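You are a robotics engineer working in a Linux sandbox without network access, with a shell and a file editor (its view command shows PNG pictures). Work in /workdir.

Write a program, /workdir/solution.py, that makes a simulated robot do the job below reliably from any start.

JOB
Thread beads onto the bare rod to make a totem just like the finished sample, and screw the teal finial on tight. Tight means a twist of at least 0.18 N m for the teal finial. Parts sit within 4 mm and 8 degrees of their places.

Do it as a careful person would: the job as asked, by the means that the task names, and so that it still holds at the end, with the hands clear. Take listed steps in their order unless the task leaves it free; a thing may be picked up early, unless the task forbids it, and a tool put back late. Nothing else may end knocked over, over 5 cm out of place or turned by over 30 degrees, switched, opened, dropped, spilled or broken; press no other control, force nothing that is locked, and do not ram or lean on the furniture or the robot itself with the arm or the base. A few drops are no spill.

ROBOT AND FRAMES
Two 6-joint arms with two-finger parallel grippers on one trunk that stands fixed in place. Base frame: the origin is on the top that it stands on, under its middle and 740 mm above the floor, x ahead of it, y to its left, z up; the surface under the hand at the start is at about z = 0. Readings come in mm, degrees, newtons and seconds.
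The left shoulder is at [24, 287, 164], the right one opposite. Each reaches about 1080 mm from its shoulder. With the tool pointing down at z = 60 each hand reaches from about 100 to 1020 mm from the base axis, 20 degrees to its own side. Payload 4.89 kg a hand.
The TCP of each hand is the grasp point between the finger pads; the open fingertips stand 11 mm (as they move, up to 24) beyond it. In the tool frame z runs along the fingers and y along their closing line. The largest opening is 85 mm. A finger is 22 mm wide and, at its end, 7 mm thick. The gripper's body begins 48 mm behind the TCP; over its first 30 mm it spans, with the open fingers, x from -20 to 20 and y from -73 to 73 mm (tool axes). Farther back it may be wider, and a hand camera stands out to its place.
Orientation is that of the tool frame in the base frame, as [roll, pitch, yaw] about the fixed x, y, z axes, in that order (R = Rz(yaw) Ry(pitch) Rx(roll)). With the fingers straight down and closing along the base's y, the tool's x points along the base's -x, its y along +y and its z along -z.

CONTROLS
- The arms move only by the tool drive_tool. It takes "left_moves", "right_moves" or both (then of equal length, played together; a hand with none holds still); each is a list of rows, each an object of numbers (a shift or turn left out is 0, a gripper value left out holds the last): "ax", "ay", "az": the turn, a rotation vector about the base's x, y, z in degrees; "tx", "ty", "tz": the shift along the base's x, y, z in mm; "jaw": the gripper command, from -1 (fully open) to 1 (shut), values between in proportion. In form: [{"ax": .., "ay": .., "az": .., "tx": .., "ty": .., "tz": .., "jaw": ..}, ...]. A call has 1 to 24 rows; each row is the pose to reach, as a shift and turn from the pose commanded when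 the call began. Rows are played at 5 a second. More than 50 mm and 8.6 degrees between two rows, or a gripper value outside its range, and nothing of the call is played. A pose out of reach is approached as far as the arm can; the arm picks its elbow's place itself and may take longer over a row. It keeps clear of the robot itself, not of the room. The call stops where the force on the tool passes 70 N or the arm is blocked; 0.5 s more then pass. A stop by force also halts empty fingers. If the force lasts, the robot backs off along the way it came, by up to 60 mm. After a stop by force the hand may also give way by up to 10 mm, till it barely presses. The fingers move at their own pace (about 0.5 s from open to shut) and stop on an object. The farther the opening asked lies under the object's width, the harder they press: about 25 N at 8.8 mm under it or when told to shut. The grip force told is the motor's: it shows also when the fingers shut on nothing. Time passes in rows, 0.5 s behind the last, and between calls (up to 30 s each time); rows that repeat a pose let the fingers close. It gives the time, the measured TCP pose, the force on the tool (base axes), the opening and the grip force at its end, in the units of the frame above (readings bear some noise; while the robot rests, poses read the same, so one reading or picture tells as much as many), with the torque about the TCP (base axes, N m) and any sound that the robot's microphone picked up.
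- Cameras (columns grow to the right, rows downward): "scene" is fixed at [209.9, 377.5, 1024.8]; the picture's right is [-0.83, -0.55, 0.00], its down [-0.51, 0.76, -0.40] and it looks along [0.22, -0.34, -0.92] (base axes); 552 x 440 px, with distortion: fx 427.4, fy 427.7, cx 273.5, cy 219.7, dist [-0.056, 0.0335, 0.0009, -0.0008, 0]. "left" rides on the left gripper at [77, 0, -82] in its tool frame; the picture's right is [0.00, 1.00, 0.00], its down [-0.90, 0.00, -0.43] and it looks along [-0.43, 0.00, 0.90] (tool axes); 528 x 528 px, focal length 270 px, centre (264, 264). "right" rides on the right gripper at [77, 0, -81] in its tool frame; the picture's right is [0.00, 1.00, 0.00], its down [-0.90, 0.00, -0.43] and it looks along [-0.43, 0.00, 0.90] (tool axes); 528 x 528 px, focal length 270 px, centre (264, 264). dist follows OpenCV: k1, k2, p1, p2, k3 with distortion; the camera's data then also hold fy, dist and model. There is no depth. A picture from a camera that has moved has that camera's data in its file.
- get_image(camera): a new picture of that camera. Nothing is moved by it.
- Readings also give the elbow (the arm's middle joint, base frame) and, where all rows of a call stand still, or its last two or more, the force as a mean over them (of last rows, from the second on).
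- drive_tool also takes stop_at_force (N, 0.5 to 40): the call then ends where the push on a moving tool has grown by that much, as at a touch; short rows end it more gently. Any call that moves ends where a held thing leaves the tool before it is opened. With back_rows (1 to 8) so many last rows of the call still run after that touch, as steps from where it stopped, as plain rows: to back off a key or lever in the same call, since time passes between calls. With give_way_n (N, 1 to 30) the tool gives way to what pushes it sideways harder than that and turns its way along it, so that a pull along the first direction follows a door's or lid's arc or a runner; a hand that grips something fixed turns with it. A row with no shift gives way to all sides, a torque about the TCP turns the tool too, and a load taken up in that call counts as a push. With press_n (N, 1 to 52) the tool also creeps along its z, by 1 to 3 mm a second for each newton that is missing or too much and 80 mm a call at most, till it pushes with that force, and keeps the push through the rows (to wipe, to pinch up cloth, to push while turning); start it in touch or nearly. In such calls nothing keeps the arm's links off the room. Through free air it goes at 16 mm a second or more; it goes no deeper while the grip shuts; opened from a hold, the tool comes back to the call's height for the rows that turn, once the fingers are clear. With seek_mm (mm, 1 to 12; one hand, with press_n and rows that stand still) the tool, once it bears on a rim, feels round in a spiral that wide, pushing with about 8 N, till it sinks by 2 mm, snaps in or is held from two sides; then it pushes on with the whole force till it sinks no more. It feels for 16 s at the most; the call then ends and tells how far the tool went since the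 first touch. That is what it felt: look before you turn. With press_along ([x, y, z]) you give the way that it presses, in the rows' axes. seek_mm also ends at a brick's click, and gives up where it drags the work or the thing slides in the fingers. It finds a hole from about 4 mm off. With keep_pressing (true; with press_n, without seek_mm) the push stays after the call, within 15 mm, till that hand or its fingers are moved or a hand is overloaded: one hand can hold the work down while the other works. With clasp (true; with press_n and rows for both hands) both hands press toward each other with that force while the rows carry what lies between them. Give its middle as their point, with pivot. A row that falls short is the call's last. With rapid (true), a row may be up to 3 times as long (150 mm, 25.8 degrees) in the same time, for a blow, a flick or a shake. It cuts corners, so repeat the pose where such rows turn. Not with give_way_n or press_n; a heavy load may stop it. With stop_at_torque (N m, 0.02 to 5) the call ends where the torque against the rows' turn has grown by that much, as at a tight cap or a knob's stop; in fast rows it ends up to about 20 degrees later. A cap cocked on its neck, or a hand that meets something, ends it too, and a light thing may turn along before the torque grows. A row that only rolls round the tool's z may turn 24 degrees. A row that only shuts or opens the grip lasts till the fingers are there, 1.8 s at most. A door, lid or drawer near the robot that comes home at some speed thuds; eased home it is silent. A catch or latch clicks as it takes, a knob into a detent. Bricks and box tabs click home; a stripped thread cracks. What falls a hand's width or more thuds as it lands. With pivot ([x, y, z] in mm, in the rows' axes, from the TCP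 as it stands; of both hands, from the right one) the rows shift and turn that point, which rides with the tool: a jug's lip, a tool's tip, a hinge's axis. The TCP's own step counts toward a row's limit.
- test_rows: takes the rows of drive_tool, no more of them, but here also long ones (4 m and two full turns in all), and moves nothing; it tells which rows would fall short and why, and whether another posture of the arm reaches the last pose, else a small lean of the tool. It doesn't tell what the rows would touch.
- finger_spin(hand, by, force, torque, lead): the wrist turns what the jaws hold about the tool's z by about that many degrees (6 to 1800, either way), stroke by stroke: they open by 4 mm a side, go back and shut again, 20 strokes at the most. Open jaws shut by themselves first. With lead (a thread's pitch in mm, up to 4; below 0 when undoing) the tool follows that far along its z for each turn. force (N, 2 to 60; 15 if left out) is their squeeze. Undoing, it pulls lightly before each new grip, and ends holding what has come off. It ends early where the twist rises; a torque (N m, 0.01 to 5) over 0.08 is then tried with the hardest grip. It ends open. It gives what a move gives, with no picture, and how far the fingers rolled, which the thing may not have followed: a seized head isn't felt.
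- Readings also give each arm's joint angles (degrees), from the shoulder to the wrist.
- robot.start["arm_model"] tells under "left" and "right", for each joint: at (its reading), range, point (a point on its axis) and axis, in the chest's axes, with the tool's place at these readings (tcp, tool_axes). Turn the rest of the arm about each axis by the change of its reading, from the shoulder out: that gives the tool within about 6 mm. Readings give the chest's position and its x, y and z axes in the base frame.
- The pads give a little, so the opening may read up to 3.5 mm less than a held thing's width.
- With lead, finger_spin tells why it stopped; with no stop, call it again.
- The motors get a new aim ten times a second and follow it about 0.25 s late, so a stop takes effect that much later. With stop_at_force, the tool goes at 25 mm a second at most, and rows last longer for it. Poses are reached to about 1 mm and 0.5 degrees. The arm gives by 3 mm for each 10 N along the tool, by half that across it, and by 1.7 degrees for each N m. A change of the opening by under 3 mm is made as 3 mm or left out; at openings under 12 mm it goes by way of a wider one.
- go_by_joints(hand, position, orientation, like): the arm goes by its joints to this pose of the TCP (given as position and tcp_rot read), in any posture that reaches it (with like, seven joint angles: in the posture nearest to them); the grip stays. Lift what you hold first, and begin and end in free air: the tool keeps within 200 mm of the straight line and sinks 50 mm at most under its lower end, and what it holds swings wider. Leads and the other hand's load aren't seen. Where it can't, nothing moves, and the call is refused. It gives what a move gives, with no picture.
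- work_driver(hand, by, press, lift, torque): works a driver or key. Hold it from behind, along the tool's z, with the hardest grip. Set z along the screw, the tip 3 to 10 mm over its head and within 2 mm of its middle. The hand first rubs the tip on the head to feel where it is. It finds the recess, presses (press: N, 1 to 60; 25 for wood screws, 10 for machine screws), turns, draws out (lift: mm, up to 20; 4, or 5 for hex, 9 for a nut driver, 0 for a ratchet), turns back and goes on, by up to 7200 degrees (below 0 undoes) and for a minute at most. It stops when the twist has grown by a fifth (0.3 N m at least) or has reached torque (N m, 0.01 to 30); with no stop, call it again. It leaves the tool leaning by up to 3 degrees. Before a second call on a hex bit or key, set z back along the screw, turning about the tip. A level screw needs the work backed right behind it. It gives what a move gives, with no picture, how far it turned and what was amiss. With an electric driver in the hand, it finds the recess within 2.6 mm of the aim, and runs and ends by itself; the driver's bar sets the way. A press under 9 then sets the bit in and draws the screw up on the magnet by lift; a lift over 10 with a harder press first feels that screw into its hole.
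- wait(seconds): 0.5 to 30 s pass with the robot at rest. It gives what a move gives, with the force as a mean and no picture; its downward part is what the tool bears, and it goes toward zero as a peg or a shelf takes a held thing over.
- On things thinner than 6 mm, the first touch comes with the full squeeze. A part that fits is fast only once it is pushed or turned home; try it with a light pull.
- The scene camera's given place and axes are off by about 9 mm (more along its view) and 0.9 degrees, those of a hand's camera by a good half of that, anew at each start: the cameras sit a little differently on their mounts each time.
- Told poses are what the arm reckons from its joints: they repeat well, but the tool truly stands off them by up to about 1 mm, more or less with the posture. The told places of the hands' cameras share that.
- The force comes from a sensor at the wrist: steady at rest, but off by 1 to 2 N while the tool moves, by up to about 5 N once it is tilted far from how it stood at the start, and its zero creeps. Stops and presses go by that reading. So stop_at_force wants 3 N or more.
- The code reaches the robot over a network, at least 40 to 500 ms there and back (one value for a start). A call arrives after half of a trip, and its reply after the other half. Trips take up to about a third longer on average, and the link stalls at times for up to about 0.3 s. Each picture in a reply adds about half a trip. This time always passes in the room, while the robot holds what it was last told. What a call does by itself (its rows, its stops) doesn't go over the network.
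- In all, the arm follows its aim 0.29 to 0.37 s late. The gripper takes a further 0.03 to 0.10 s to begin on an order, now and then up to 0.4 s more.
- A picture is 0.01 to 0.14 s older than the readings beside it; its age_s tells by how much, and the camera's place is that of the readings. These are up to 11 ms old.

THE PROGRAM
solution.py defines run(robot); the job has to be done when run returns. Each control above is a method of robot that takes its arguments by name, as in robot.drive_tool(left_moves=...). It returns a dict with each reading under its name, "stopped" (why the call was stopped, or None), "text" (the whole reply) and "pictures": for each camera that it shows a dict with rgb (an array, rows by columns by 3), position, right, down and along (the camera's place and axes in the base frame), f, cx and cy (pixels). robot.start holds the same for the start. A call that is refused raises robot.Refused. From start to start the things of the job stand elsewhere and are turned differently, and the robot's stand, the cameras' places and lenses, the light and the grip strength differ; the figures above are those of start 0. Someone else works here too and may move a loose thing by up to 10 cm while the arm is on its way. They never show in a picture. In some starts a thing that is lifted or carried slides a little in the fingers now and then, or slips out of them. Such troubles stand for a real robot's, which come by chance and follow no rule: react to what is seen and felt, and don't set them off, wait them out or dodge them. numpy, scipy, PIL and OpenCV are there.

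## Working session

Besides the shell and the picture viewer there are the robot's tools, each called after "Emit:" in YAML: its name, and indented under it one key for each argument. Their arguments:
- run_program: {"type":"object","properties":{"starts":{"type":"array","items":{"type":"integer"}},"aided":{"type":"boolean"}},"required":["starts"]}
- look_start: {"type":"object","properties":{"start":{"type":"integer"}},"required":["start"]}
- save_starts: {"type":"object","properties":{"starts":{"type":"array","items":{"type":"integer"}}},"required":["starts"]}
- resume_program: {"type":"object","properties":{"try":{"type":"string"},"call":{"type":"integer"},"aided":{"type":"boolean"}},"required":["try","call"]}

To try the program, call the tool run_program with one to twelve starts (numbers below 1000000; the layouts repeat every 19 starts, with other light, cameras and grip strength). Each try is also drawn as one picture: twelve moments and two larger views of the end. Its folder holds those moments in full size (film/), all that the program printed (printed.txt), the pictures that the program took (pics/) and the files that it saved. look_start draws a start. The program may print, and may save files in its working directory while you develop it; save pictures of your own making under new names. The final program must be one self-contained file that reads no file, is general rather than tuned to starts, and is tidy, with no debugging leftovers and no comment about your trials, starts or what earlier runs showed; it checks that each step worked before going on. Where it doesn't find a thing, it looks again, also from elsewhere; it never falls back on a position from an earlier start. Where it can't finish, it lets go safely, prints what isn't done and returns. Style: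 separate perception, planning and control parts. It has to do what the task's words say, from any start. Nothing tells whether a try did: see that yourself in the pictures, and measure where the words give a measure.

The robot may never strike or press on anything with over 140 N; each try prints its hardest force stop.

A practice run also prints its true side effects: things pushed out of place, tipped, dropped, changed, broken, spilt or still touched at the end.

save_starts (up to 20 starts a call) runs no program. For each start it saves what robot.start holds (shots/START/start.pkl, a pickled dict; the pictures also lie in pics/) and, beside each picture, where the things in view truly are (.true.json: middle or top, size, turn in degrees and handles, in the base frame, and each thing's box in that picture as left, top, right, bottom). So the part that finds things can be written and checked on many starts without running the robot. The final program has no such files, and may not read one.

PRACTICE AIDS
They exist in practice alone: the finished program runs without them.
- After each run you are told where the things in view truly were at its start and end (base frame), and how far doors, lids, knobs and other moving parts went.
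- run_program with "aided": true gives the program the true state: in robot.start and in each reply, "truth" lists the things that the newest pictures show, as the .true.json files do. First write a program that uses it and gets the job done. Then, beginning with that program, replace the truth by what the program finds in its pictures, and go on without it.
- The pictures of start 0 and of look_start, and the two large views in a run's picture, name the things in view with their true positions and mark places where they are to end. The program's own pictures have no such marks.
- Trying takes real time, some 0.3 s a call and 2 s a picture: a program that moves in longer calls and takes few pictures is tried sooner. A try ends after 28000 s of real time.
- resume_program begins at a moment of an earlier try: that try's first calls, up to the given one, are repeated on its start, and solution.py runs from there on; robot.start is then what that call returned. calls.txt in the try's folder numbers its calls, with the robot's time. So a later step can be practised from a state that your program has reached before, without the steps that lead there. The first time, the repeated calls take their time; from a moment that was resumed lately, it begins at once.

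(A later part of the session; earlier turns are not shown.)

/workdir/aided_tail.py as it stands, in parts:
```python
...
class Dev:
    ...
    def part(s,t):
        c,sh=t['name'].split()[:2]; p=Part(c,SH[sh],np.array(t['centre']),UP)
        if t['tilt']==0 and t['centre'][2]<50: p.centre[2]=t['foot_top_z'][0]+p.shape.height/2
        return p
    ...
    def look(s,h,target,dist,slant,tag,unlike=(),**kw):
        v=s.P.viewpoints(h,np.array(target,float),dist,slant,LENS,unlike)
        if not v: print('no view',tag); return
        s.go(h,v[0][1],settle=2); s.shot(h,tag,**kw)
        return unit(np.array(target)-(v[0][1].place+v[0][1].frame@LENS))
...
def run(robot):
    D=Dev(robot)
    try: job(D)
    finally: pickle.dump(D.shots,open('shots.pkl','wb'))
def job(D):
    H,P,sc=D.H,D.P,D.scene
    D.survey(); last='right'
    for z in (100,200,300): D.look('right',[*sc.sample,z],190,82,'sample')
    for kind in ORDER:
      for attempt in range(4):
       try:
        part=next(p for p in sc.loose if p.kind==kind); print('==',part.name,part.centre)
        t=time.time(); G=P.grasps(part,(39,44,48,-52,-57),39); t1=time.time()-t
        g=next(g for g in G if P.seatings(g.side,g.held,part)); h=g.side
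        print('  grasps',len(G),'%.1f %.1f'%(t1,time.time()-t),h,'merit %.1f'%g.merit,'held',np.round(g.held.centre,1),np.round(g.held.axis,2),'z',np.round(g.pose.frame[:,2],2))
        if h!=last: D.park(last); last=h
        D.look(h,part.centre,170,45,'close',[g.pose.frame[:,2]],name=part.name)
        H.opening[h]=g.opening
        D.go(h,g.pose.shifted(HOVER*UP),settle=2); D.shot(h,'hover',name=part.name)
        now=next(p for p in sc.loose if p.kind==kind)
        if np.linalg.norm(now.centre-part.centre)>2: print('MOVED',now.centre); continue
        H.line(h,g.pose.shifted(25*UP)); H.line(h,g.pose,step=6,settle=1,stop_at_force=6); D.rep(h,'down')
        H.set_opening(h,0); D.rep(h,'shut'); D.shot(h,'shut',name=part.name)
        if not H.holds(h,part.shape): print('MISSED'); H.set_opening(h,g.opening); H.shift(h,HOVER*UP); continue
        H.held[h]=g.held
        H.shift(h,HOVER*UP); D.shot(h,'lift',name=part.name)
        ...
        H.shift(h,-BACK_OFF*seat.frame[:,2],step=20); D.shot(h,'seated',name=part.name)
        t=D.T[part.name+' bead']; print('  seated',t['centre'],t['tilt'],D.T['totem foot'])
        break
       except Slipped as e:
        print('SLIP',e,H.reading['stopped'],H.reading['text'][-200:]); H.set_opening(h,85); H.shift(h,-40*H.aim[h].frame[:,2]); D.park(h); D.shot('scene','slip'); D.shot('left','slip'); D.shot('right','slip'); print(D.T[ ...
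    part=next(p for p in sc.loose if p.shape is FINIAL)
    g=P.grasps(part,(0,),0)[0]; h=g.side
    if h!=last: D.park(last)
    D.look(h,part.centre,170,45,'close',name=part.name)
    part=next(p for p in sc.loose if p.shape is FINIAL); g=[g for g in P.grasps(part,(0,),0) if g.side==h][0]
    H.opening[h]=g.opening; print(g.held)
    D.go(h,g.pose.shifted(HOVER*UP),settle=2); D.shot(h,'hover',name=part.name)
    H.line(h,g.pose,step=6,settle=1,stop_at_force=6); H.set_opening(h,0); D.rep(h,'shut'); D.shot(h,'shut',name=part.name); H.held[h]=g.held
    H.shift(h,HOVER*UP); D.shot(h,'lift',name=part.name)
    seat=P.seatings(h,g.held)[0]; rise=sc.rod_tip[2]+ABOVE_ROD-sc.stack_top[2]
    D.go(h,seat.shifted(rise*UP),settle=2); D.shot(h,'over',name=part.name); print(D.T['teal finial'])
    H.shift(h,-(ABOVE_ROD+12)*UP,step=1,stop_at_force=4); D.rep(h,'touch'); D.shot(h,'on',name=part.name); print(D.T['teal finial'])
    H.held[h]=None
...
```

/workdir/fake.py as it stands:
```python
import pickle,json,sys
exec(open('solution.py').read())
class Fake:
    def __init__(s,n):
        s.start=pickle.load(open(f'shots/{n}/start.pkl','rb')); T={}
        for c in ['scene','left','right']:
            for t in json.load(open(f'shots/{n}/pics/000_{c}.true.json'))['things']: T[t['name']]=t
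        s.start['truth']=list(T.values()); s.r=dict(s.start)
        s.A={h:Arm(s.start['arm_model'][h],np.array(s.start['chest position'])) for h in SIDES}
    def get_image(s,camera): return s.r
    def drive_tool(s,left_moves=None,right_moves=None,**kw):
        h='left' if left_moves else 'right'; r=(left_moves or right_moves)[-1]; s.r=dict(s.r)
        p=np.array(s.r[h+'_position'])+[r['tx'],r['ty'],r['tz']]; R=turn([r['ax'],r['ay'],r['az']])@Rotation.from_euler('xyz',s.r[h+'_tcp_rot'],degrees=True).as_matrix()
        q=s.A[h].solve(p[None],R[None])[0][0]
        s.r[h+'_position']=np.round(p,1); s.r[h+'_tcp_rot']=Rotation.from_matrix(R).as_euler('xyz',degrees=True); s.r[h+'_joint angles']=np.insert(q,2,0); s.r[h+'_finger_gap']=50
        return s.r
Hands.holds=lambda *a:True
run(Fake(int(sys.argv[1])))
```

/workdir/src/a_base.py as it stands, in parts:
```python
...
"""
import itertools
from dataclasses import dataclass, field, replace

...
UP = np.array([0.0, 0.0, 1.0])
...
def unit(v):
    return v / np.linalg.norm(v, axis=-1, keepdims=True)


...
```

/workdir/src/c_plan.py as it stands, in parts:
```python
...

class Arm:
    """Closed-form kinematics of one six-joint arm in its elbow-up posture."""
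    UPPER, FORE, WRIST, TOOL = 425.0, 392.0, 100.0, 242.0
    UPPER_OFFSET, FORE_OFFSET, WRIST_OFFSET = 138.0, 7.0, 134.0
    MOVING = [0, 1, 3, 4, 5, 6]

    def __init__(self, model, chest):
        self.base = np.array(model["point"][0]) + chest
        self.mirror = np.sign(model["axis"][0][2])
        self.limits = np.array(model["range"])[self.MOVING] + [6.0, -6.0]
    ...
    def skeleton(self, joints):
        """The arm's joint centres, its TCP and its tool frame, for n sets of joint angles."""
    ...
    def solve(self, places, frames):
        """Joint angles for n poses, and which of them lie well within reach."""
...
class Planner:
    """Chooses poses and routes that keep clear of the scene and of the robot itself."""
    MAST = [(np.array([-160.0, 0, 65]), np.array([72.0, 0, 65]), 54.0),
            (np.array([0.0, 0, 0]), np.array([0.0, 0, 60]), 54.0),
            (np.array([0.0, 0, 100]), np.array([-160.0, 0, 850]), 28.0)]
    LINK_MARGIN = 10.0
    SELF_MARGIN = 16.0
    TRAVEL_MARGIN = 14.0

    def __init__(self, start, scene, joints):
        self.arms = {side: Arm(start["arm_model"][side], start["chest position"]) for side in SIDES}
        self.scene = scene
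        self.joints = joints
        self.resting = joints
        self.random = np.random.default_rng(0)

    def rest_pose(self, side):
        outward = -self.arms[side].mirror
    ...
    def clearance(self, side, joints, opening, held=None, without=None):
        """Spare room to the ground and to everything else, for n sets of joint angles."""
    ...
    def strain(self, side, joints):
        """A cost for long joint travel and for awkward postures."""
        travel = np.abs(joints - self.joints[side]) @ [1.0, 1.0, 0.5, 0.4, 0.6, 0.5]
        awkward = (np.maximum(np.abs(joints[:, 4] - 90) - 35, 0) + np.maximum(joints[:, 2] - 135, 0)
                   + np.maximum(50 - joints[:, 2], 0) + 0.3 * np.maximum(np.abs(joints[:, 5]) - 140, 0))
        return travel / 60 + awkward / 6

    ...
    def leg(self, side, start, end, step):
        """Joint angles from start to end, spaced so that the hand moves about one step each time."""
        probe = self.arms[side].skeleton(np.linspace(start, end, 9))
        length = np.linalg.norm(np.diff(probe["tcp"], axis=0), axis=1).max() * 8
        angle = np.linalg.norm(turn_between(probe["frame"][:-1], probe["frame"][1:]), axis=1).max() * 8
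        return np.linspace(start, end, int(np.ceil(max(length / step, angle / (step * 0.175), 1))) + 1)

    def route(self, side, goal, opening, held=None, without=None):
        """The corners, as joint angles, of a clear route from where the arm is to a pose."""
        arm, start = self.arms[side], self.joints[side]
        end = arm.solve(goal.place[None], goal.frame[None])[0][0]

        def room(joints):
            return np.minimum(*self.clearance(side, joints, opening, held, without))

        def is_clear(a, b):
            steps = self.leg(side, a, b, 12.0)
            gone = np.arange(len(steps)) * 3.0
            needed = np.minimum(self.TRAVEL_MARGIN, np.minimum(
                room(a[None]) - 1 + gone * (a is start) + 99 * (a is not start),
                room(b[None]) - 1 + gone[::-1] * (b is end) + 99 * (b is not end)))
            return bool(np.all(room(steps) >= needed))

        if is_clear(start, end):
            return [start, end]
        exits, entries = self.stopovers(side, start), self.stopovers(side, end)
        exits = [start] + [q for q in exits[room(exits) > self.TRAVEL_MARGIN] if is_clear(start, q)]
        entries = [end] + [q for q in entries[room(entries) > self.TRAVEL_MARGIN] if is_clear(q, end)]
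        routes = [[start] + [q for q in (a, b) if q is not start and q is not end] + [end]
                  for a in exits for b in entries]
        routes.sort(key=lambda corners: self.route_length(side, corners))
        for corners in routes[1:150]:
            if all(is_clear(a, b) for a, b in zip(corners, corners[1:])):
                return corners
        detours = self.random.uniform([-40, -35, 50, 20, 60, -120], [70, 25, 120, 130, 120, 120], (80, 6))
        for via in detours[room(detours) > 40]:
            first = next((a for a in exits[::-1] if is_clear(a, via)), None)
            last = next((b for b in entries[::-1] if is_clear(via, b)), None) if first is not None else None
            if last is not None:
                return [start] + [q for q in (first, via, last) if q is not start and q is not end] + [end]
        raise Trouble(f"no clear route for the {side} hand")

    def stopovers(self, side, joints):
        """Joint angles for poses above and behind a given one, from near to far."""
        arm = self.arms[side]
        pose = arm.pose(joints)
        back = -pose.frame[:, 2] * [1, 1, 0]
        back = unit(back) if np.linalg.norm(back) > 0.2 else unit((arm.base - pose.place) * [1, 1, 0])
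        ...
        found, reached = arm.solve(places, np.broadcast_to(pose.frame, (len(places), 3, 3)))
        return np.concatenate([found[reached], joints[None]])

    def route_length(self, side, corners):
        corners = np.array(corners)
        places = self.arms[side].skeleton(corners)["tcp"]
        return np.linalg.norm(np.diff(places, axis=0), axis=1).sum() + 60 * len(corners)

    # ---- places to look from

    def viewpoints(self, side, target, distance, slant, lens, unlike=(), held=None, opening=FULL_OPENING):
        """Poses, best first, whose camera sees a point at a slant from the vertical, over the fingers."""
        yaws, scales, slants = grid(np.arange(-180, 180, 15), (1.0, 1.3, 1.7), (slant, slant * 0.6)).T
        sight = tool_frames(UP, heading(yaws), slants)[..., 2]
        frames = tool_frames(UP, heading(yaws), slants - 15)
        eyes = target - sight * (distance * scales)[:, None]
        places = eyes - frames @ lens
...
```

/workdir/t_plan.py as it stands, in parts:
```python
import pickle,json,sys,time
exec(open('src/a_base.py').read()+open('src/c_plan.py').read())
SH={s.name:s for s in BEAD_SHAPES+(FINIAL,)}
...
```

View /workdir/tmp/a.png

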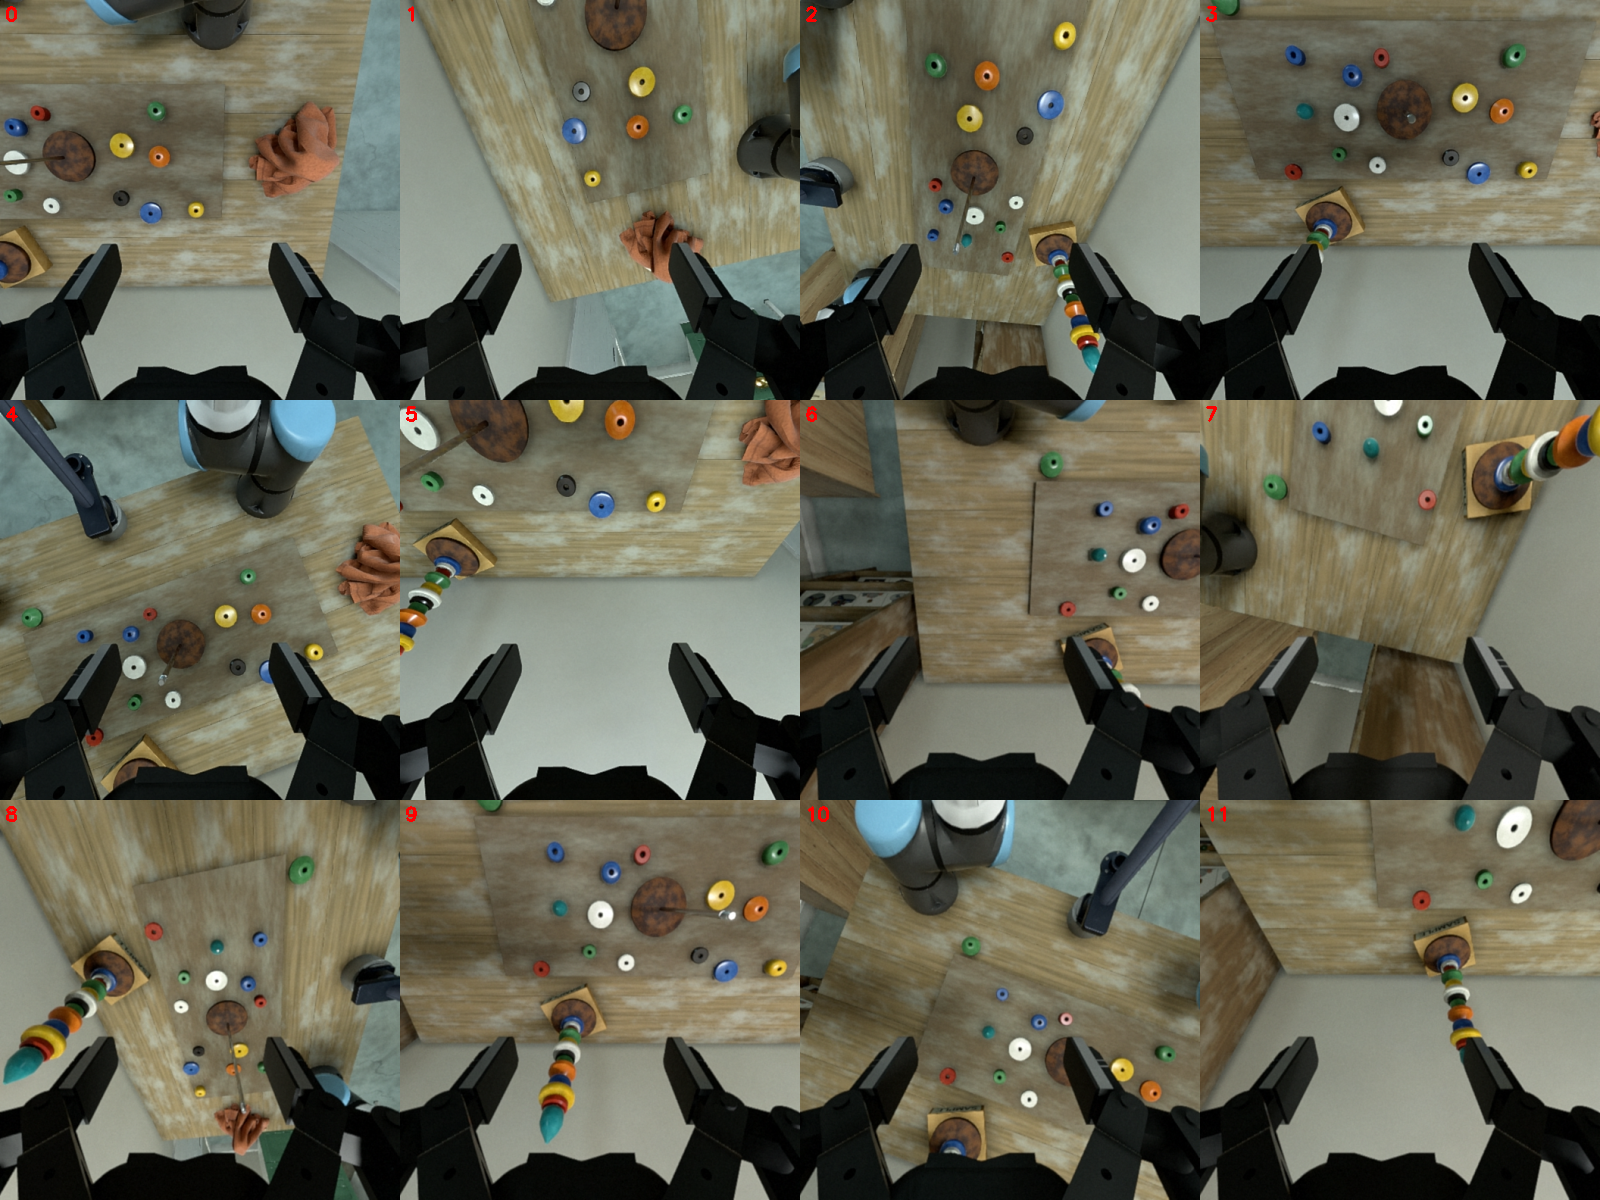

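```bash
cd /workdir && python3 - <<'E'
import re
s=open('src/c_plan.py').read()
a=s.index('    def route(self'); b=s.index('    # ---- places to look from')
new='''    def route(self, side, goal, opening, held=None, without=None):
        """The corners, as joint angles, of a clear route from where the arm is to a pose."""
        arm, start = self.arms[side], self.joints[side]
        end = arm.solve(goal.place[None], goal.frame[None])[0][0]

        def room(joints):
            return np.minimum(*self.clearance(side, joints, opening, held, without))

        def is_clear(a, b):
            steps = self.leg(side, nodes[a], nodes[b], 12.0)
            gained = np.arange(len(steps)) * 3.0 - 1
            needed = np.minimum(np.minimum(spare[a] + gained, spare[b] + gained[::-1]), self.TRAVEL_MARGIN)
            return all(np.all(room(steps[some]) >= needed[some]) for some in (np.s_[len(steps) // 8::5], np.s_[:]))

        nodes = np.concatenate([[start, end], self.stopovers(side, start), self.stopovers(side, end),
                                self.hubs(side, start, end)])
        spare = room(nodes)
        usable = np.flatnonzero((spare > self.TRAVEL_MARGIN) | (np.arange(len(nodes)) < 2))
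        nodes, spare = nodes[usable], spare[usable]
        lengths = self.travel(side, nodes)
        queue, came_from = [(0.0, lengths[0, 1], 0, 1)], {0: None}
        queue += [(lengths[0, b] + 1.5 * lengths[b, 1], lengths[0, b], 0, b) for b in range(2, len(nodes))]
        heapq.heapify(queue)
        checks = 0
        while queue and 1 not in came_from and checks < self.MOST_CHECKS:
            _, cost, a, b = heapq.heappop(queue)
            if b in came_from:
                continue
            checks += 1
            if is_clear(a, b):
                came_from[b] = a
                for c in set(range(len(nodes))) - set(came_from):
                    onward = cost + lengths[b, c]
                    heapq.heappush(queue, (0.0 if c == 1 else onward + 1.5 * lengths[c, 1], onward, b, c))
        if 1 not in came_from:
            raise NoRoute(f"no clear route for the {side} hand")
        corners = [1]
        while corners[-1] != 0:
            corners.append(came_from[corners[-1]])
        return nodes[corners[::-1]]

    def stopovers(self, side, joints):
        """Joint angles for poses above and behind a given one."""
        arm = self.arms[side]
        pose = arm.pose(joints)
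        back = -pose.frame[:, 2] * [1, 1, 0]
        back = unit(back) if np.linalg.norm(back) > 0.2 else unit((arm.base - pose.place) * [1, 1, 0])
        rises = [rise for rise in (40, 110, 220, 330, 420) if pose.place[2] + rise < 520]
        shifts = [60 * back, 120 * back + 30 * UP] + [rise * UP + away * back for rise in rises for away in (0, 80)]
        places = pose.place + np.array(shifts)
        found, reached = arm.solve(places, np.broadcast_to(pose.frame, (len(places), 3, 3)))
        return found[reached]

    def hubs(self, side, start, end):
        """Scattered postures with the hand high up and pointing roughly down."""
        low, high = np.minimum(start, end), np.maximum(start, end)
        joints = self.random.uniform([low[0] - 15, -40, 45, 0, min(low[4], 70), low[5] - 10],
                                     [high[0] + 15, 30, 125, 0, max(high[4], 110), high[5] + 10], (600, 6))
        joints[:, 3] = joints[:, 1] + joints[:, 2] + self.random.uniform(-45, 45, len(joints))
        limits = self.arms[side].limits
        joints = np.clip(joints, limits[:, 0], limits[:, 1])
        height = self.arms[side].skeleton(joints)["tcp"][:, 2]
        return joints[(height > 330) & (height < 560)][:120]

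    def travel(self, side, joints):
        """For all pairs of postures, a measure of the way between them."""
        bones = self.arms[side].skeleton(joints)
        shift = np.linalg.norm(bones["tcp"][:, None] - bones["tcp"], axis=-1)
        return 60 + np.hypot(shift, np.linalg.norm((joints[:, None] - joints) * [4, 4, 3, 3, 4, 4], axis=-1))

'''
s=s[:a]+new+s[b:]
s=s.replace("    TRAVEL_MARGIN = 14.0\n","    TRAVEL_MARGIN = 14.0\n    MOST_CHECKS = 1200\n")
s=s.replace('''class Arm:
''','''class NoRoute(Trouble):
    """No clear way to a pose was found."""


class Arm:
''')
open('src/c_plan.py','w').write(s)
s=open('src/a_base.py').read()
s=s.replace("import itertools\n","import heapq\nimport itertools\n")
open('src/a_base.py','w').write(s)
E
cat src/a_base.py src/c_plan.py src/d_hands.py aided_tail.py > solution.py; cd tmp; time python3 ../fake.py 4 2>&1 | grep -E "go |==|Error|Route" | cut -c1-60 | tail -70;  python3 ../fake.py 12 2>&1 | grep -E "go |==|Error|Route" | cut -c1-60 | tail -40
```

```text
  go 1 legs 7 rows 0.0s left [380. 430. 470.] stop None F [0
  go 1 legs 9 rows 0.0s right [ 380. -430.  470.] stop None 
  go 1 legs 5 rows 0.0s left [400. 380. 430.] stop None F [0
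  go 1 legs 13 rows 0.0s left [470. 330. 430.] stop None F [
  go 1 legs 24 rows 0.0s left [400. 200. 430.] stop None F [
  go 1 legs 13 rows 0.0s left [430.  60. 430.] stop None F [
  go 1 legs 7 rows 0.0s left [330. 130. 430.] stop None F [0
  go 1 legs 10 rows 0.0s left [400. 250. 430.] stop None F [
  go 1 legs 5 rows 0.0s left [380. 430. 470.] stop None F [0
  go 1 legs 5 rows 0.0s right [ 400. -380.  430.] stop None 
  go 1 legs 13 rows 0.0s right [ 470. -330.  430.] stop None
  go 1 legs 24 rows 0.0s right [ 400. -200.  430.] stop None
  go 1 legs 13 rows 0.0s right [430. -60. 430.] stop None F 
  go 1 legs 7 rows 0.0s right [ 330. -130.  430.] stop None 
  go 1 legs 10 rows 0.0s right [ 400. -250.  430.] stop None
  go 1 legs 5 rows 0.0s right [ 380. -430.  470.] stop None 
  go 2 legs 22 rows 0.1s right [ 551.4 -122.   165.3] stop N
  go 1 legs 5 rows 0.0s right [ 551.4 -122.   265.3] stop No
  go 1 legs 5 rows 0.0s right [ 551.4 -122.   365.3] stop No
== blue disc [507.  261.   19.5]
  go 2 legs 14 rows 0.1s right [ 380. -430.  470.] stop None
  go 1 legs 15 rows 0.0s left [496.2 254.7 107.2] stop None 
  go 2 legs 28 rows 0.1s left [508.6 265.1  96.1] stop None 
  go 2 legs 14 rows 0.1s left [368.5  76.8 329.1] stop None 
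== white ring [486.  11.  19.]
  go 1 legs 12 rows 0.0s left [482.8  23.1 106.7] stop None 
  go 1 legs 13 rows 0.0s left [491.8  14.3  98.3] stop None 
  go 3 legs 14 rows 0.1s left [370.8  77.3 331.3] stop None 
== red drum [269.  28.  24.]
  go 1 legs 20 rows 0.0s left [380.1 430.  470. ] stop None 
  go 1 legs 20 rows 0.0s right [272.2  15.9 111.7] stop None
  go 2 legs 24 rows 0.0s right [261.   30.9  99.2] stop None
  go 3 legs 14 rows 0.1s right [356.5  74.  332.2] stop None
== green cone [ 172. -262.   12.]
  go 1 legs 16 rows 0.0s right [ 172.  -249.5   99.7] stop N
  go 1 legs 21 rows 0.0s right [ 182.6 -258.2   82.3] stop N
  go 2 legs 36 rows 0.1s right [354.5  70.1 327.3] stop None
== yellow ball [496. 377.  26.]
  go 2 legs 28 rows 0.2s right [ 380.1 -430.   469.9] stop N
  go 1 legs 14 rows 0.0s left [489.8 366.2 113.7] stop None 
  go 2 legs 31 rows 0.1s left [497.3 384.3  98.3] stop None 
  go 2 legs 16 rows 0.1s left [370.7  78.8 331.3] stop None 
== white disc [378.  -53.   19.5]
  go 2 legs 35 rows 0.1s left [371.7 -63.8 107.2] stop None 
  go 1 legs 38 rows 0.0s left [382.3 -52.2  96.1] stop None 
  go 2 legs 13 rows 0.1s left [368.8  76.2 329.1] stop None 
== black ring [468. 188.  19.]
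  go 2 legs 41 rows 0.1s left [471.2 176.  106.7] stop None 
  go 1 legs 38 rows 0.1s left [472.2 193.1  98.3] stop None 
  go 3 legs 14 rows 0.1s left [370.   78.3 331.3] stop None 
== green drum [458. -77.  24.]
  go 1 legs 19 rows 0.0s left [379.9 430.1 470. ] stop None 
  go 1 legs 17 rows 0.0s right [446.  -73.8 111.6] stop None
  go 2 legs 19 rows 0.0s right [456.6 -85.4  99.1] stop None
  go 3 legs 14 rows 0.1s right [365.1  65.5 332.1] stop None
== orange cone [365. 289.  24.]
  go 3 legs 18 rows 0.1s right [340.8 246.9 147.6] stop None
  go 3 legs 25 rows 0.1s right [370.5 287.   97.2] stop None
  go 2 legs 15 rows 0.1s right [370.1  71.1 330.2] stop None
== blue ball [299. -32.  26.]
  go 3 legs 30 rows 0.1s right [286.5 -32.1 113.5] stop None
  go 2 legs 30 rows 0.1s right [305.4 -35.8  98.1] stop None
  go 3 legs 15 rows 0.2s right [371.4  70.2 331.1] stop None
== yellow disc [339.  203.   19.5]
NoRoute: no clear route for the right hand
  go 1 legs 10 rows 0.0s left [400. 250. 430.] stop None F [
  go 1 legs 5 rows 0.0s left [380. 430. 470.] stop None F [0
  go 1 legs 5 rows 0.0s right [ 400. -380.  430.] stop None 
  go 1 legs 13 rows 0.0s right [ 470. -330.  430.] stop None
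  go 1 legs 24 rows 0.0s right [ 400. -200.  430.] stop None
  go 1 legs 13 rows 0.0s right [430. -60. 430.] stop None F 
  go 1 legs 7 rows 0.0s right [ 330. -130.  430.] stop None 
  go 1 legs 10 rows 0.0s right [ 400. -250.  430.] stop None
  go 1 legs 5 rows 0.0s right [ 380. -430.  470.] stop None 
  go 2 legs 24 rows 0.0s right [519.2 -88.4 165.3] stop None
  go 1 legs 5 rows 0.0s right [519.2 -88.4 265.3] stop None 
  go 1 legs 5 rows 0.0s right [519.2 -88.4 365.3] stop None 
== blue disc [406.  320.   19.5]
  go 2 legs 13 rows 0.0s right [ 380. -430.  470.] stop None
  go 1 legs 22 rows 0.0s left [412.3 309.2 107.2] stop None 
  go 1 legs 40 rows 0.1s left [408.9 323.4  96.1] stop None 
  go 2 legs 15 rows 0.1s left [327.4 124.9 329.1] stop None 
== white ring [467. 163.  19.]
  go 1 legs 16 rows 0.0s left [458.1 171.9 106.7] stop None 
  go 1 legs 15 rows 0.0s left [471.2 168.1  98.3] stop None 
  go 2 legs 13 rows 0.1s left [329.  126.3 331.3] stop None 
== red drum [155. 161.  12.]
  go 3 legs 41 rows 0.2s left [151.7 149.   99.7] stop None 
  go 2 legs 42 rows 0.1s left [162.9 164.   87.3] stop None 
  go 3 legs 16 rows 0.2s left [330.4 127.5 332.3] stop None 
== green cone [ 181. -110.   24.]
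  go 3 legs 22 rows 0.2s left [184.1 -97.8 111.8] stop None 
  go 3 legs 20 rows 0.1s left [ 186.3 -110.8   97.1] stop No
  go 2 legs 17 rows 0.1s left [328.1 125.7 330.1] stop None 
== yellow ball [283. 434.  26.]
  go 1 legs 12 rows 0.0s left [286.1 446.3 113.8] stop None 
  go 1 legs 40 rows 0.1s left [289.2 430.6  98.4] stop None 
  go 2 legs 16 rows 0.0s left [322.5 115.  331.4] stop None 
== white disc [457.    9.   19.5]
  go 2 legs 31 rows 0.2s left [379.8 430.2 470.1] stop None 
  go 2 legs 19 rows 0.0s right [457.   -3.5 107.2] stop None
  go 2 legs 17 rows 0.0s right [452.6   8.3  96.1] stop None
  go 3 legs 16 rows 0.2s right [320.1 119.9 329.1] stop None
== black ring [468. 244.  19.]
NoRoute: no clear route for the right hand
real	0m9.557s
user	0m9.352s
sys	0m0.216s
```

```bash
cd /workdir/tmp && cat > dbg.py <<'E'
import sys
src=open('../fake.py').read().replace("run(Fake(int(sys.argv[1])))","")
exec(src)
import io,contextlib
old=Planner.route
def route(self,side,goal,opening,held=None,without=None):
    try: return old(self,side,goal,opening,held,without)
    except NoRoute:
        arm=self.arms[side]; start=self.joints[side]; end=arm.solve(goal.place[None],goal.frame[None])[0][0]
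        print('start',np.round(start),'end',np.round(end),goal.place,goal.frame[:,2],file=sys.stderr)
        for q in (start,end):
            print(self.clearance(side,q[None],opening,held,without),np.round(np.minimum(*self.clearance(side,self.stopovers(side,q),opening,held,without))),file=sys.stderr)
            print({k:np.round(v[0]) for k,v in arm.skeleton(q[None]).items() if k!='frame'},file=sys.stderr)
        h=self.hubs(side,start,end); print(len(h),(np.minimum(*self.clearance(side,h,opening,held,without))>14).sum(),file=sys.stderr)
        raise SystemExit
Planner.route=route
with contextlib.redirect_stdout(io.StringIO()): run(Fake(int(sys.argv[1])))
E
python3 dbg.py 4; python3 dbg.py 12
```

```text
start [  27.   17.   79.   72.   58. -130.] end [ 60.  49.  53.  75. 104. 154.] [339.         215.52419671 107.19406969] [ 3.06161700e-17 -5.00000000e-01 -8.66025404e-01]
(array([97.8]), array([32.59794846])) [ 42. -12.  45.  22.  45.  35.  45.]
{'shoulder': array([  -2., -297.,  164.]), 'upper_end': array([ 108., -241.,  570.]), 'elbow': array([ 167., -358.,  570.]), 'fore_end': array([ 515., -181.,  528.]), 'bend': array([457., -68., 528.]), 'wrist': array([539., -26., 488.]), 'tcp': array([407.,  50., 300.])}
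(array([70.86260539]), array([28.60800934])) [ 19.  -9. -73.]
{'shoulder': array([ -60., -351.,  164.]), 'upper_end': array([100., -72., 441.]), 'elbow': array([ 214., -137.,  441.]), 'fore_end': array([405., 196., 362.]), 'bend': array([295., 259., 362.]), 'wrist': array([339., 337., 317.]), 'tcp': array([339., 216., 107.])}
120 103
start [ 61.   5. 122. 162. 109.  25.] end [ 58.  51.  54.  97. 119. 105.] [459.14405558 252.85594442 106.69406969] [ 0.35355339 -0.35355339 -0.8660254 ]
(array([98.1]), array([38.80802383])) [49. 40. 39. 48. 47. 48. 50. 48.]
{'shoulder': array([ -61., -353.,  164.]), 'upper_end': array([ -42., -320.,  587.]), 'elbow': array([  72., -384.,  587.]), 'fore_end': array([ 224., -110.,  352.]), 'bend': array([113., -49., 352.]), 'wrist': array([153.,  23., 409.]), 'tcp': array([285.,  99., 221.])}
(array([74.05589097]), array([25.64470673])) [  8.   7. -11. -12. -73. -73.]
{'shoulder': array([ -57., -347.,  164.]), 'upper_end': array([118., -65., 430.]), 'elbow': array([ 229., -135.,  430.]), 'fore_end': array([429., 187., 329.]), 'bend': array([321., 254., 329.]), 'wrist': array([374., 338., 316.]), 'tcp': array([459., 253., 107.])}
120 99
```

```bash
cd /workdir && python3 - <<'E'
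s=open('src/c_plan.py').read()
s=s.replace('''                   + np.maximum(50 - joints[:, 2], 0) + 0.3 * np.maximum(np.abs(joints[:, 5]) - 140, 0))
        return travel / 60 + awkward / 6''','''                   + np.maximum(60 - joints[:, 2], 0) + 0.3 * np.maximum(np.abs(joints[:, 5]) - 140, 0)
                   + 0.7 * np.maximum(joints[:, 0] - 35, 0))
        return travel / 110 + awkward / 6''')
open('src/c_plan.py','w').write(s)
s=open('aided_tail.py').read()
s=s.replace("        D.look(h,part.centre,170,45,'close',[g.pose.frame[:,2]],name=part.name)\n","")
s=s.replace("    D.look(h,part.centre,170,45,'close',name=part.name)\n","")
s=s.replace("for z in (100,200,300): D.look('right',[*sc.sample,z],190,82,'sample')","for z in (110,190,280): D.look('right',[*sc.sample,z],240,84,'sample')")
open('aided_tail.py','w').write(s)
E
cat src/a_base.py src/c_plan.py src/d_hands.py aided_tail.py > solution.py; cd tmp; for n in 4 12; do python3 ../fake.py $n 2>&1 | grep -E "go |==|Error|Route" | cut -c1-52 | tail -n +17 | awk '{printf "%s | ", $0} /==/{print ""}' | cut -c1-230; done
```

```text
  go 2 legs 23 rows 0.1s right [ 499.5 -122.   177.6 |   go 1 legs 4 rows 0.0s right [ 499.5 -122.   257.6] |   go 1 legs 5 rows 0.0s right [ 499.5 -122.   347.6] | == blue disc [507.  261.   19.5] | 
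  go 1 legs 14 rows 0.0s right [ 380. -430.  470.] s |   go 1 legs 17 rows 0.0s left [508.5 265.2  96.1] st |   go 2 legs 14 rows 0.1s left [368.4  76.9 329.1] st | == white ring [486.  11.  19.] | 
  go 1 legs 6 rows 0.0s left [491.7  14.4  98.3] sto |   go 3 legs 14 rows 0.1s left [370.7  77.4 331.3] st | == red drum [269.  28.  24.] | 
  go 1 legs 20 rows 0.0s left [380.  430.1 470. ] st |   go 1 legs 19 rows 0.0s right [273.2  20.7  99.2] s |   go 3 legs 14 rows 0.1s right [365.   65.6 332.2] s | == green cone [ 172. -262.   12.] | 
  go 2 legs 24 rows 0.1s right [ 182.6 -258.1   82.3 |   go 2 legs 32 rows 0.1s right [361.2  63.5 327.3] s | == yellow ball [496. 377.  26.] | 
  go 2 legs 25 rows 0.0s right [ 380.1 -429.9  470.  |   go 1 legs 16 rows 0.0s left [497.3 384.4  98.3] st |   go 2 legs 16 rows 0.1s left [370.7  78.9 331.3] st | == white disc [378.  -53.   19.5] | 
  go 2 legs 11 rows 0.0s left [382.4 -52.1  96.1] st |   go 3 legs 15 rows 0.1s left [368.9  76.3 329.1] st | == black ring [468. 188.  19.] | 
  go 1 legs 7 rows 0.0s left [472.3 193.2  98.3] sto |   go 3 legs 14 rows 0.1s left [370.1  78.4 331.3] st | == green drum [458. -77.  24.] | 
  go 1 legs 19 rows 0.0s left [380.  430.2 470. ] st |   go 1 legs 18 rows 0.0s right [456.6 -85.2  99.2] s |   go 3 legs 14 rows 0.1s right [365.1  65.7 332.2] s | == orange cone [365. 289.  24.] | 
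  go 1 legs 15 rows 0.0s right [ 380.1 -429.8  470.  |   go 1 legs 20 rows 0.0s left [368.7 293.6  97.4] st |   go 2 legs 15 rows 0.1s left [369.4  77.9 330.4] st | == blue ball [299. -32.  26.] | 
  go 1 legs 19 rows 0.0s left [379.9 430.2 470. ] st |   go 1 legs 22 rows 0.0s right [305.5 -35.5  98.3] s |   go 3 legs 15 rows 0.2s right [371.5  70.5 331.3] s | == yellow disc [339.  203.   19.5] | 
  go 1 legs 20 rows 0.0s right [ 380.1 -429.9  470.  |   go 1 legs 20 rows 0.0s left [341.7 206.6  96.1] st |   go 3 legs 14 rows 0.1s left [368.2  77.1 329.1] st | == red ring [ 503. -198.   19.] | 
  go 1 legs 19 rows 0.0s left [379.8 430.3 470. ] st |   go 1 legs 17 rows 0.0s right [ 500.8 -204.1   98.3 |   go 2 legs 16 rows 0.1s right [365.1  67.5 331.3] s |   go 1 legs 10 rows 0.0s right [ 365.1 -140.9   99.  |   go 2 leg
  go 2 legs 26 rows 0.1s right [ 469.  -101.8  177.6 |   go 1 legs 4 rows 0.0s right [ 469.  -101.8  257.6] |   go 1 legs 5 rows 0.0s right [ 469.  -101.8  347.6] | == blue disc [406.  320.   19.5] | 
  go 1 legs 13 rows 0.0s right [ 380. -430.  470.] s |   go 1 legs 22 rows 0.0s left [408.2 316.2  96.1] st |   go 2 legs 45 rows 0.1s left [327.3 124.9 329.1] st | == white ring [467. 163.  19.] | 
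  go 1 legs 5 rows 0.0s left [471.1 168.1  98.3] sto |   go 2 legs 13 rows 0.1s left [328.9 126.3 331.3] st | == red drum [155. 161.  12.] | 
  go 4 legs 15 rows 0.1s left [162.8 164.   87.2] st |   go 3 legs 16 rows 0.2s left [330.3 127.5 332.2] st | == green cone [ 181. -110.   24.] | 
  go 1 legs 19 rows 0.0s left [379.8 430.1 470. ] st |   go 1 legs 25 rows 0.0s right [ 186.4 -111.    97.  |   go 2 legs 17 rows 0.1s right [328.7 119.2 330. ] s | == yellow ball [283. 434.  26.] | 
  go 2 legs 23 rows 0.1s right [ 379.9 -430.1  470.  |   go 1 legs 28 rows 0.0s left [289.8 431.6  98.2] st |   go 2 legs 45 rows 0.1s left [327.6 128.5 331.2] st | == white disc [457.    9.   19.5] | 
  go 2 legs 12 rows 0.0s left [456.2  13.4  96. ] st |   go 3 legs 17 rows 0.1s left [326.2 125.9 329. ] st | == black ring [468. 244.  19.] | 
  go 1 legs 7 rows 0.0s left [470.3 250.2  98.2] sto |   go 2 legs 14 rows 0.1s left [328.3 127.1 331.2] st | == green drum [390. -30.  24.] | 
  go 2 legs 12 rows 0.0s left [397.4 -25.8  99.1] st |   go 2 legs 13 rows 0.0s left [330.6 127.4 332.1] st | == orange cone [322. 326.  24.] | 
  go 2 legs 43 rows 0.1s left [325.  321.   97.2] st |   go 3 legs 15 rows 0.1s left [324.1 116.2 330.2] st | == blue ball [195.  68.  26.] | 
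  go 2 legs 22 rows 0.1s left [380.1 430.  469.8] st |   go 2 legs 24 rows 0.1s right [200.5  63.2  98.3] s |   go 4 legs 17 rows 0.2s right [325.1 114.7 331.3] s | == yellow disc [320.    7.   19.5] | 
  go 1 legs 8 rows 0.0s right [322.7   3.6  96.1] st |   go 3 legs 14 rows 0.1s right [327.7 119.8 329.1] s | == red ring [ 466. -174.   19.] | 
  go 2 legs 18 rows 0.1s right [ 468.1 -180.2   98.3 |   go 3 legs 18 rows 0.1s right [329.6 118.7 331.3] s |   go 2 legs 11 rows 0.0s right [338.9 -85.   99. ] s |   go 2 legs 14 rows 0.1s right [323.9 122.  332. ] s | AttributeE
```

Emit:
run_program:
  starts: [23,31]
  aided: true

```text
start 23: the program crashed; ended at 457 s after 248 calls; force stops 0; side effects: totem finial is still touched; picture: runs/007_start23/film.png
truly, at the start (base frame, mm): totem foot middle [365.0, 74.0, 155.0], turned -90.0 degrees; blue disc bead middle [507.0, 261.0, 20.0], turned -63.0 degrees; white ring bead middle [486.0, 11.0, 19.0], turned -164.0 degrees; red drum bead middle [269.0, 28.0, 24.0], turned -178.0 degrees; green cone bead middle [172.0, -262.0, 12.0], turned 154.0 degrees; yellow ball bead middle [496.0, 377.0, 26.0], turned 34.0 degrees; white disc bead middle [378.0, -53.0, 20.0], turned -90.0 degrees; black ring bead middle [468.0, 188.0, 19.0], turned 101.0 degrees; green drum bead middle [458.0, -77.0, 24.0], turned -35.0 degrees; orange cone bead middle [365.0, 289.0, 24.0], turned -90.0 degrees; blue ball bead middle [299.0, -32.0, 26.0], turned -63.0 degrees; yellow disc bead middle [339.0, 203.0, 20.0], turned 149.0 degrees; red ring bead middle [503.0, -198.0, 19.0], turned -94.0 degrees; teal finial middle [365.0, -141.0, 36.0], turned 90.0 degrees; finished sample totem middle [634.0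, -122.0, 177.0], turned -67.0 degrees
truly, at the end (base frame, mm): totem foot middle [365.0, 74.0, 155.0], turned -90.0 degrees; blue disc bead middle [365.0, 73.0, 52.0], turned -93.0 degrees; white ring bead middle [364.0, 73.0, 66.0], turned -165.0 degrees; red drum bead middle [365.0, 76.0, 85.0], turned 157.0 degrees; green cone bead middle [365.0, 75.0, 109.0], turned 24.0 degrees; yellow ball bead middle [366.0, 74.0, 135.0], turned 0.0 degrees; white disc bead middle [365.0, 74.0, 156.0], turned -70.0 degrees; black ring bead middle [365.0, 74.0, 171.0], turned 91.0 degrees; green drum bead middle [366.0, 74.0, 190.0], turned -24.0 degrees; orange cone bead middle [364.0, 74.0, 214.0], turned -101.0 degrees; blue ball bead middle [364.0, 75.0, 240.0], turned -65.0 degrees; yellow disc bead middle [365.0, 74.0, 261.0], turned 140.0 degrees; red ring bead middle [365.0, 74.0, 276.0], turned -74.0 degrees; teal finial middle [365.0, -141.0, 96.0], turned 89.0 degrees; blue drum bead middle [265.0, -141.0, 24.0], turned -90.0 degrees; bead board middle [365.0, 74.0, 6.0], turned -90.0 degrees
None F [ 0.  -0.3 -0.5] gap 69.1 t 424.6 []
  go 1 legs 17 rows 0.0s right [501.0, -204.2, 98.4] stop None F [ 0.1 -0.2 -0.5] gap 52.6 t 428.7 []
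  down right [501.3, -204.4, 37.9] stop None F [-0.3  0.2 -0.2] gap 52.6 t 431.5 []
  shut right [501.2, -204.5, 38.0] stop None F [ 0.2 -0.1 -0.3] gap 40.0 t 433.3 []
  go 2 legs 16 rows 0.1s right [365.2, 67.1, 331.4] stop None F [-0.1  0.1 -0.2] gap 40.0 t 438.5 []
  over [365.0, 73.0, 312.0] 0 [365.0, 74.0, 155.0]
  insert right [365.1, 67.3, 307.3] stop None F [-0.3 -0.3  0.2] gap 40.0 t 441.3 []
  slide right [365.0, 67.5, 300.2] stop None F [-0.6 -0.5  0.4] gap 40.0 t 442.6 []
  seat 295.3 right [364.8, 67.5, 295.0] stop stopped in row 8 (right hand): the force on the tool changed by as much as was asked; the commanded pose now lies on the row's line, as far along as t F [-0.8  0.   1.6] gap 40.0 t 445.0 []
  open right [364.8, 67.5, 295.0] stop None F [-0.8 -0.4  0.8] gap 52.9 t 446.2 []
  seated [365.0, 74.0, 276.0] 0 {'name': 'totem foot', 'centre': [365.0, 74.0, 155.0], 'size': [120.0, 120.0, 286.0], 'yaw': -90.0, 'tilt': 0, 'foot_top_z': [12.0, 298.0]}
Part(colour='teal', shape=Shape(name='finial', outline=((12.0, 0), (16.1, 5.0), (16.1, 22.0), (11.3, 34.0), (2.0, 47)), grip_height=13.5, reversible=False), centre=array([0.        , 0.        , 3.46168478]), axis=array([ 0.,  0., -1.]))
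  go 1 legs 10 rows 0.0s right [365.8, -141.3, 98.9] stop None F [ 0.2 -0.6 -0.2] gap 46.1 t 450.6 []
  shut right [365.5, -141.0, 38.9] stop None F [-0.1 -0.2  0.8] gap 32.4 t 455.8 []
Traceback (most recent call last):
  File "solution.py", line 798, in run
    try: job(D)
         ~~~^^^
  File "solution.py", line 844, in job
    H.shift(h,HOVER*UP); D.shot(h,'lift',name=part.name)
    ~~~~~~~^^^^^^^^^^^^
  File "solution.py", line 734, in shift
    return self.line(side, self.aim[side].shifted(shift), **options)
           ~~~~~~~~~^^^^^^^^^^^^^^^^^^^^^^^^^^^^^^^^^^^^^^^^^^^^^^^^
  File "solution.py", line 731, in line
    return self.play(side, poses + [goal] * settle, **options)
           ~~~~~~~~~^^^^^^^^^^^^^^^^^^^^^^^^^^^^^^^^^^^^^^^^^^
  File "solution.py", line 717, in play
    raise Slipped(f"the {held.name} has left the {side} hand")
<run_path>.Slipped: the teal finial has left the right hand

start 31: the program crashed; ended at 483 s after 247 calls; force stops 0; side effects: totem finial is still touched; picture: runs/007_start31/film.png
truly, at the start (base frame, mm): totem foot middle [324.0, 122.0, 155.0], turned -169.0 degrees; blue disc bead middle [406.0, 321.0, 20.0], turned -126.0 degrees; white ring bead middle [467.0, 163.0, 19.0], turned 178.0 degrees; red drum bead middle [155.0, 161.0, 12.0], turned -120.0 degrees; green cone bead middle [181.0, -110.0, 24.0], turned 0.0 degrees; yellow ball bead middle [283.0, 434.0, 26.0], turned 120.0 degrees; white disc bead middle [457.0, 9.0, 20.0], turned -20.0 degrees; black ring bead middle [468.0, 244.0, 19.0], turned -176.0 degrees; green drum bead middle [390.0, -30.0, 24.0], turned 166.0 degrees; orange cone bead middle [322.0, 326.0, 24.0], turned -163.0 degrees; blue ball bead middle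 [195.0, 68.0, 26.0], turned -146.0 degrees; yellow disc bead middle [320.0, 7.0, 20.0], turned 80.0 degrees; red ring bead middle [466.0, -174.0, 19.0], turned -43.0 degrees; teal finial middle [339.0, -85.0, 36.0], turned 90.0 degrees; finished sample totem middle [599.0, -67.0, 177.0], turned -83.0 degrees; green ball bead middle [237.0, 345.0, 26.0], turned -90.0 degrees
truly, at the end (base frame, mm): totem foot middle [324.0, 122.0, 155.0], turned -169.0 degrees; blue disc bead middle [325.0, 122.0, 52.0], turned -27.0 degrees; white ring bead middle [324.0, 121.0, 66.0], turned 168.0 degrees; red drum bead middle [324.0, 121.0, 85.0], turned -101.0 degrees; green cone bead middle [323.0, 122.0, 109.0], turned -20.0 degrees; yellow ball bead middle [324.0, 122.0, 135.0], turned -159.0 degrees; white disc bead middle [324.0, 121.0, 156.0], turned -59.0 degrees; black ring bead middle [324.0, 122.0, 171.0], turned 163.0 degrees; green drum bead middle [325.0, 122.0, 190.0], turned 177.0 degrees; orange cone bead middle [324.0, 123.0, 214.0], turned 166.0 degrees; blue ball bead middle [324.0, 123.0, 240.0], turned 174.0 degrees; yellow disc bead middle [323.0, 122.0, 261.0], turned 100.0 degrees; red ring bead middle [324.0, 122.0, 276.0], turned -3.0 degrees; teal finial middle [338.0, -85.0, 95.0], turned 90.0 degrees; blue drum bead middle [239.0, -85.0, 24.0], turned -90.0 degrees; bead board middle [338.0, 130.0, 6.0], turned -90.0 degrees
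  0.   -0.78] z [-0.22  0.59 -0.78]
  go 2 legs 16 rows 0.1s right [467.8, -180.3, 98.3] stop None F [-0.2 -0.3  1.8] gap 52.6 t 450.1 []
  down right [468.2, -180.5, 38.2] stop None F [-0.8  0.2  2.2] gap 52.6 t 453.4 []
  shut right [468.3, -180.5, 38.4] stop None F [-0.8  0.2  2.3] gap 39.8 t 455.5 []
  go 3 legs 20 rows 0.1s right [329.6, 118.7, 331.5] stop None F [-1.   1.4  1. ] gap 39.8 t 462.1 []
  over [324.0, 122.0, 312.0] 0 [324.0, 122.0, 155.0]
  insert right [330.0, 118.5, 307.1] stop None F [-1.1  1.1  1.7] gap 39.8 t 465.3 []
  slide right [329.9, 118.4, 300.4] stop None F [-1.4  1.4  1.8] gap 39.8 t 466.8 []
  seat 295.3 right [330.0, 118.6, 295.3] stop stopped in row 8 (right hand): the force on the tool changed by as much as was asked; the commanded pose now lies on the row's line, as far along as t F [-1.7  1.3  2.6] gap 39.8 t 469.1 []
  open right [330.0, 118.6, 295.3] stop None F [-1.5  1.2  2. ] gap 52.3 t 470.5 []
  seated [324.0, 122.0, 276.0] 0 {'name': 'totem foot', 'centre': [324.0, 122.0, 155.0], 'size': [120.0, 120.0, 286.0], 'yaw': -169.0, 'tilt': 0, 'foot_top_z': [12.0, 298.0]}
Part(colour='teal', shape=Shape(name='finial', outline=((12.0, 0), (16.1, 5.0), (16.1, 22.0), (11.3, 34.0), (2.0, 47)), grip_height=13.5, reversible=False), centre=array([0.        , 0.        , 3.46168478]), axis=array([ 0.,  0., -1.]))
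  go 2 legs 11 rows 0.0s right [338.6, -85.3, 99.2] stop None F [-0.3  0.4 -0.1] gap 45.2 t 475.6 []
  shut right [338.9, -85.1, 39.3] stop None F [-0.6  0.6  0.7] gap 32.8 t 481.3 []
Traceback (most recent call last):
  File "solution.py", line 798, in run
    try: job(D)
         ~~~^^^
  File "solution.py", line 844, in job
    H.shift(h,HOVER*UP); D.shot(h,'lift',name=part.name)
    ~~~~~~~^^^^^^^^^^^^
  File "solution.py", line 734, in shift
    return self.line(side, self.aim[side].shifted(shift), **options)
           ~~~~~~~~~^^^^^^^^^^^^^^^^^^^^^^^^^^^^^^^^^^^^^^^^^^^^^^^^
  File "solution.py", line 731, in line
    return self.play(side, poses + [goal] * settle, **options)
           ~~~~~~~~~^^^^^^^^^^^^^^^^^^^^^^^^^^^^^^^^^^^^^^^^^^
  File "solution.py", line 717, in play
    raise Slipped(f"the {held.name} has left the {side} hand")
<run_path>.Slipped: the teal finial has left the right hand
```

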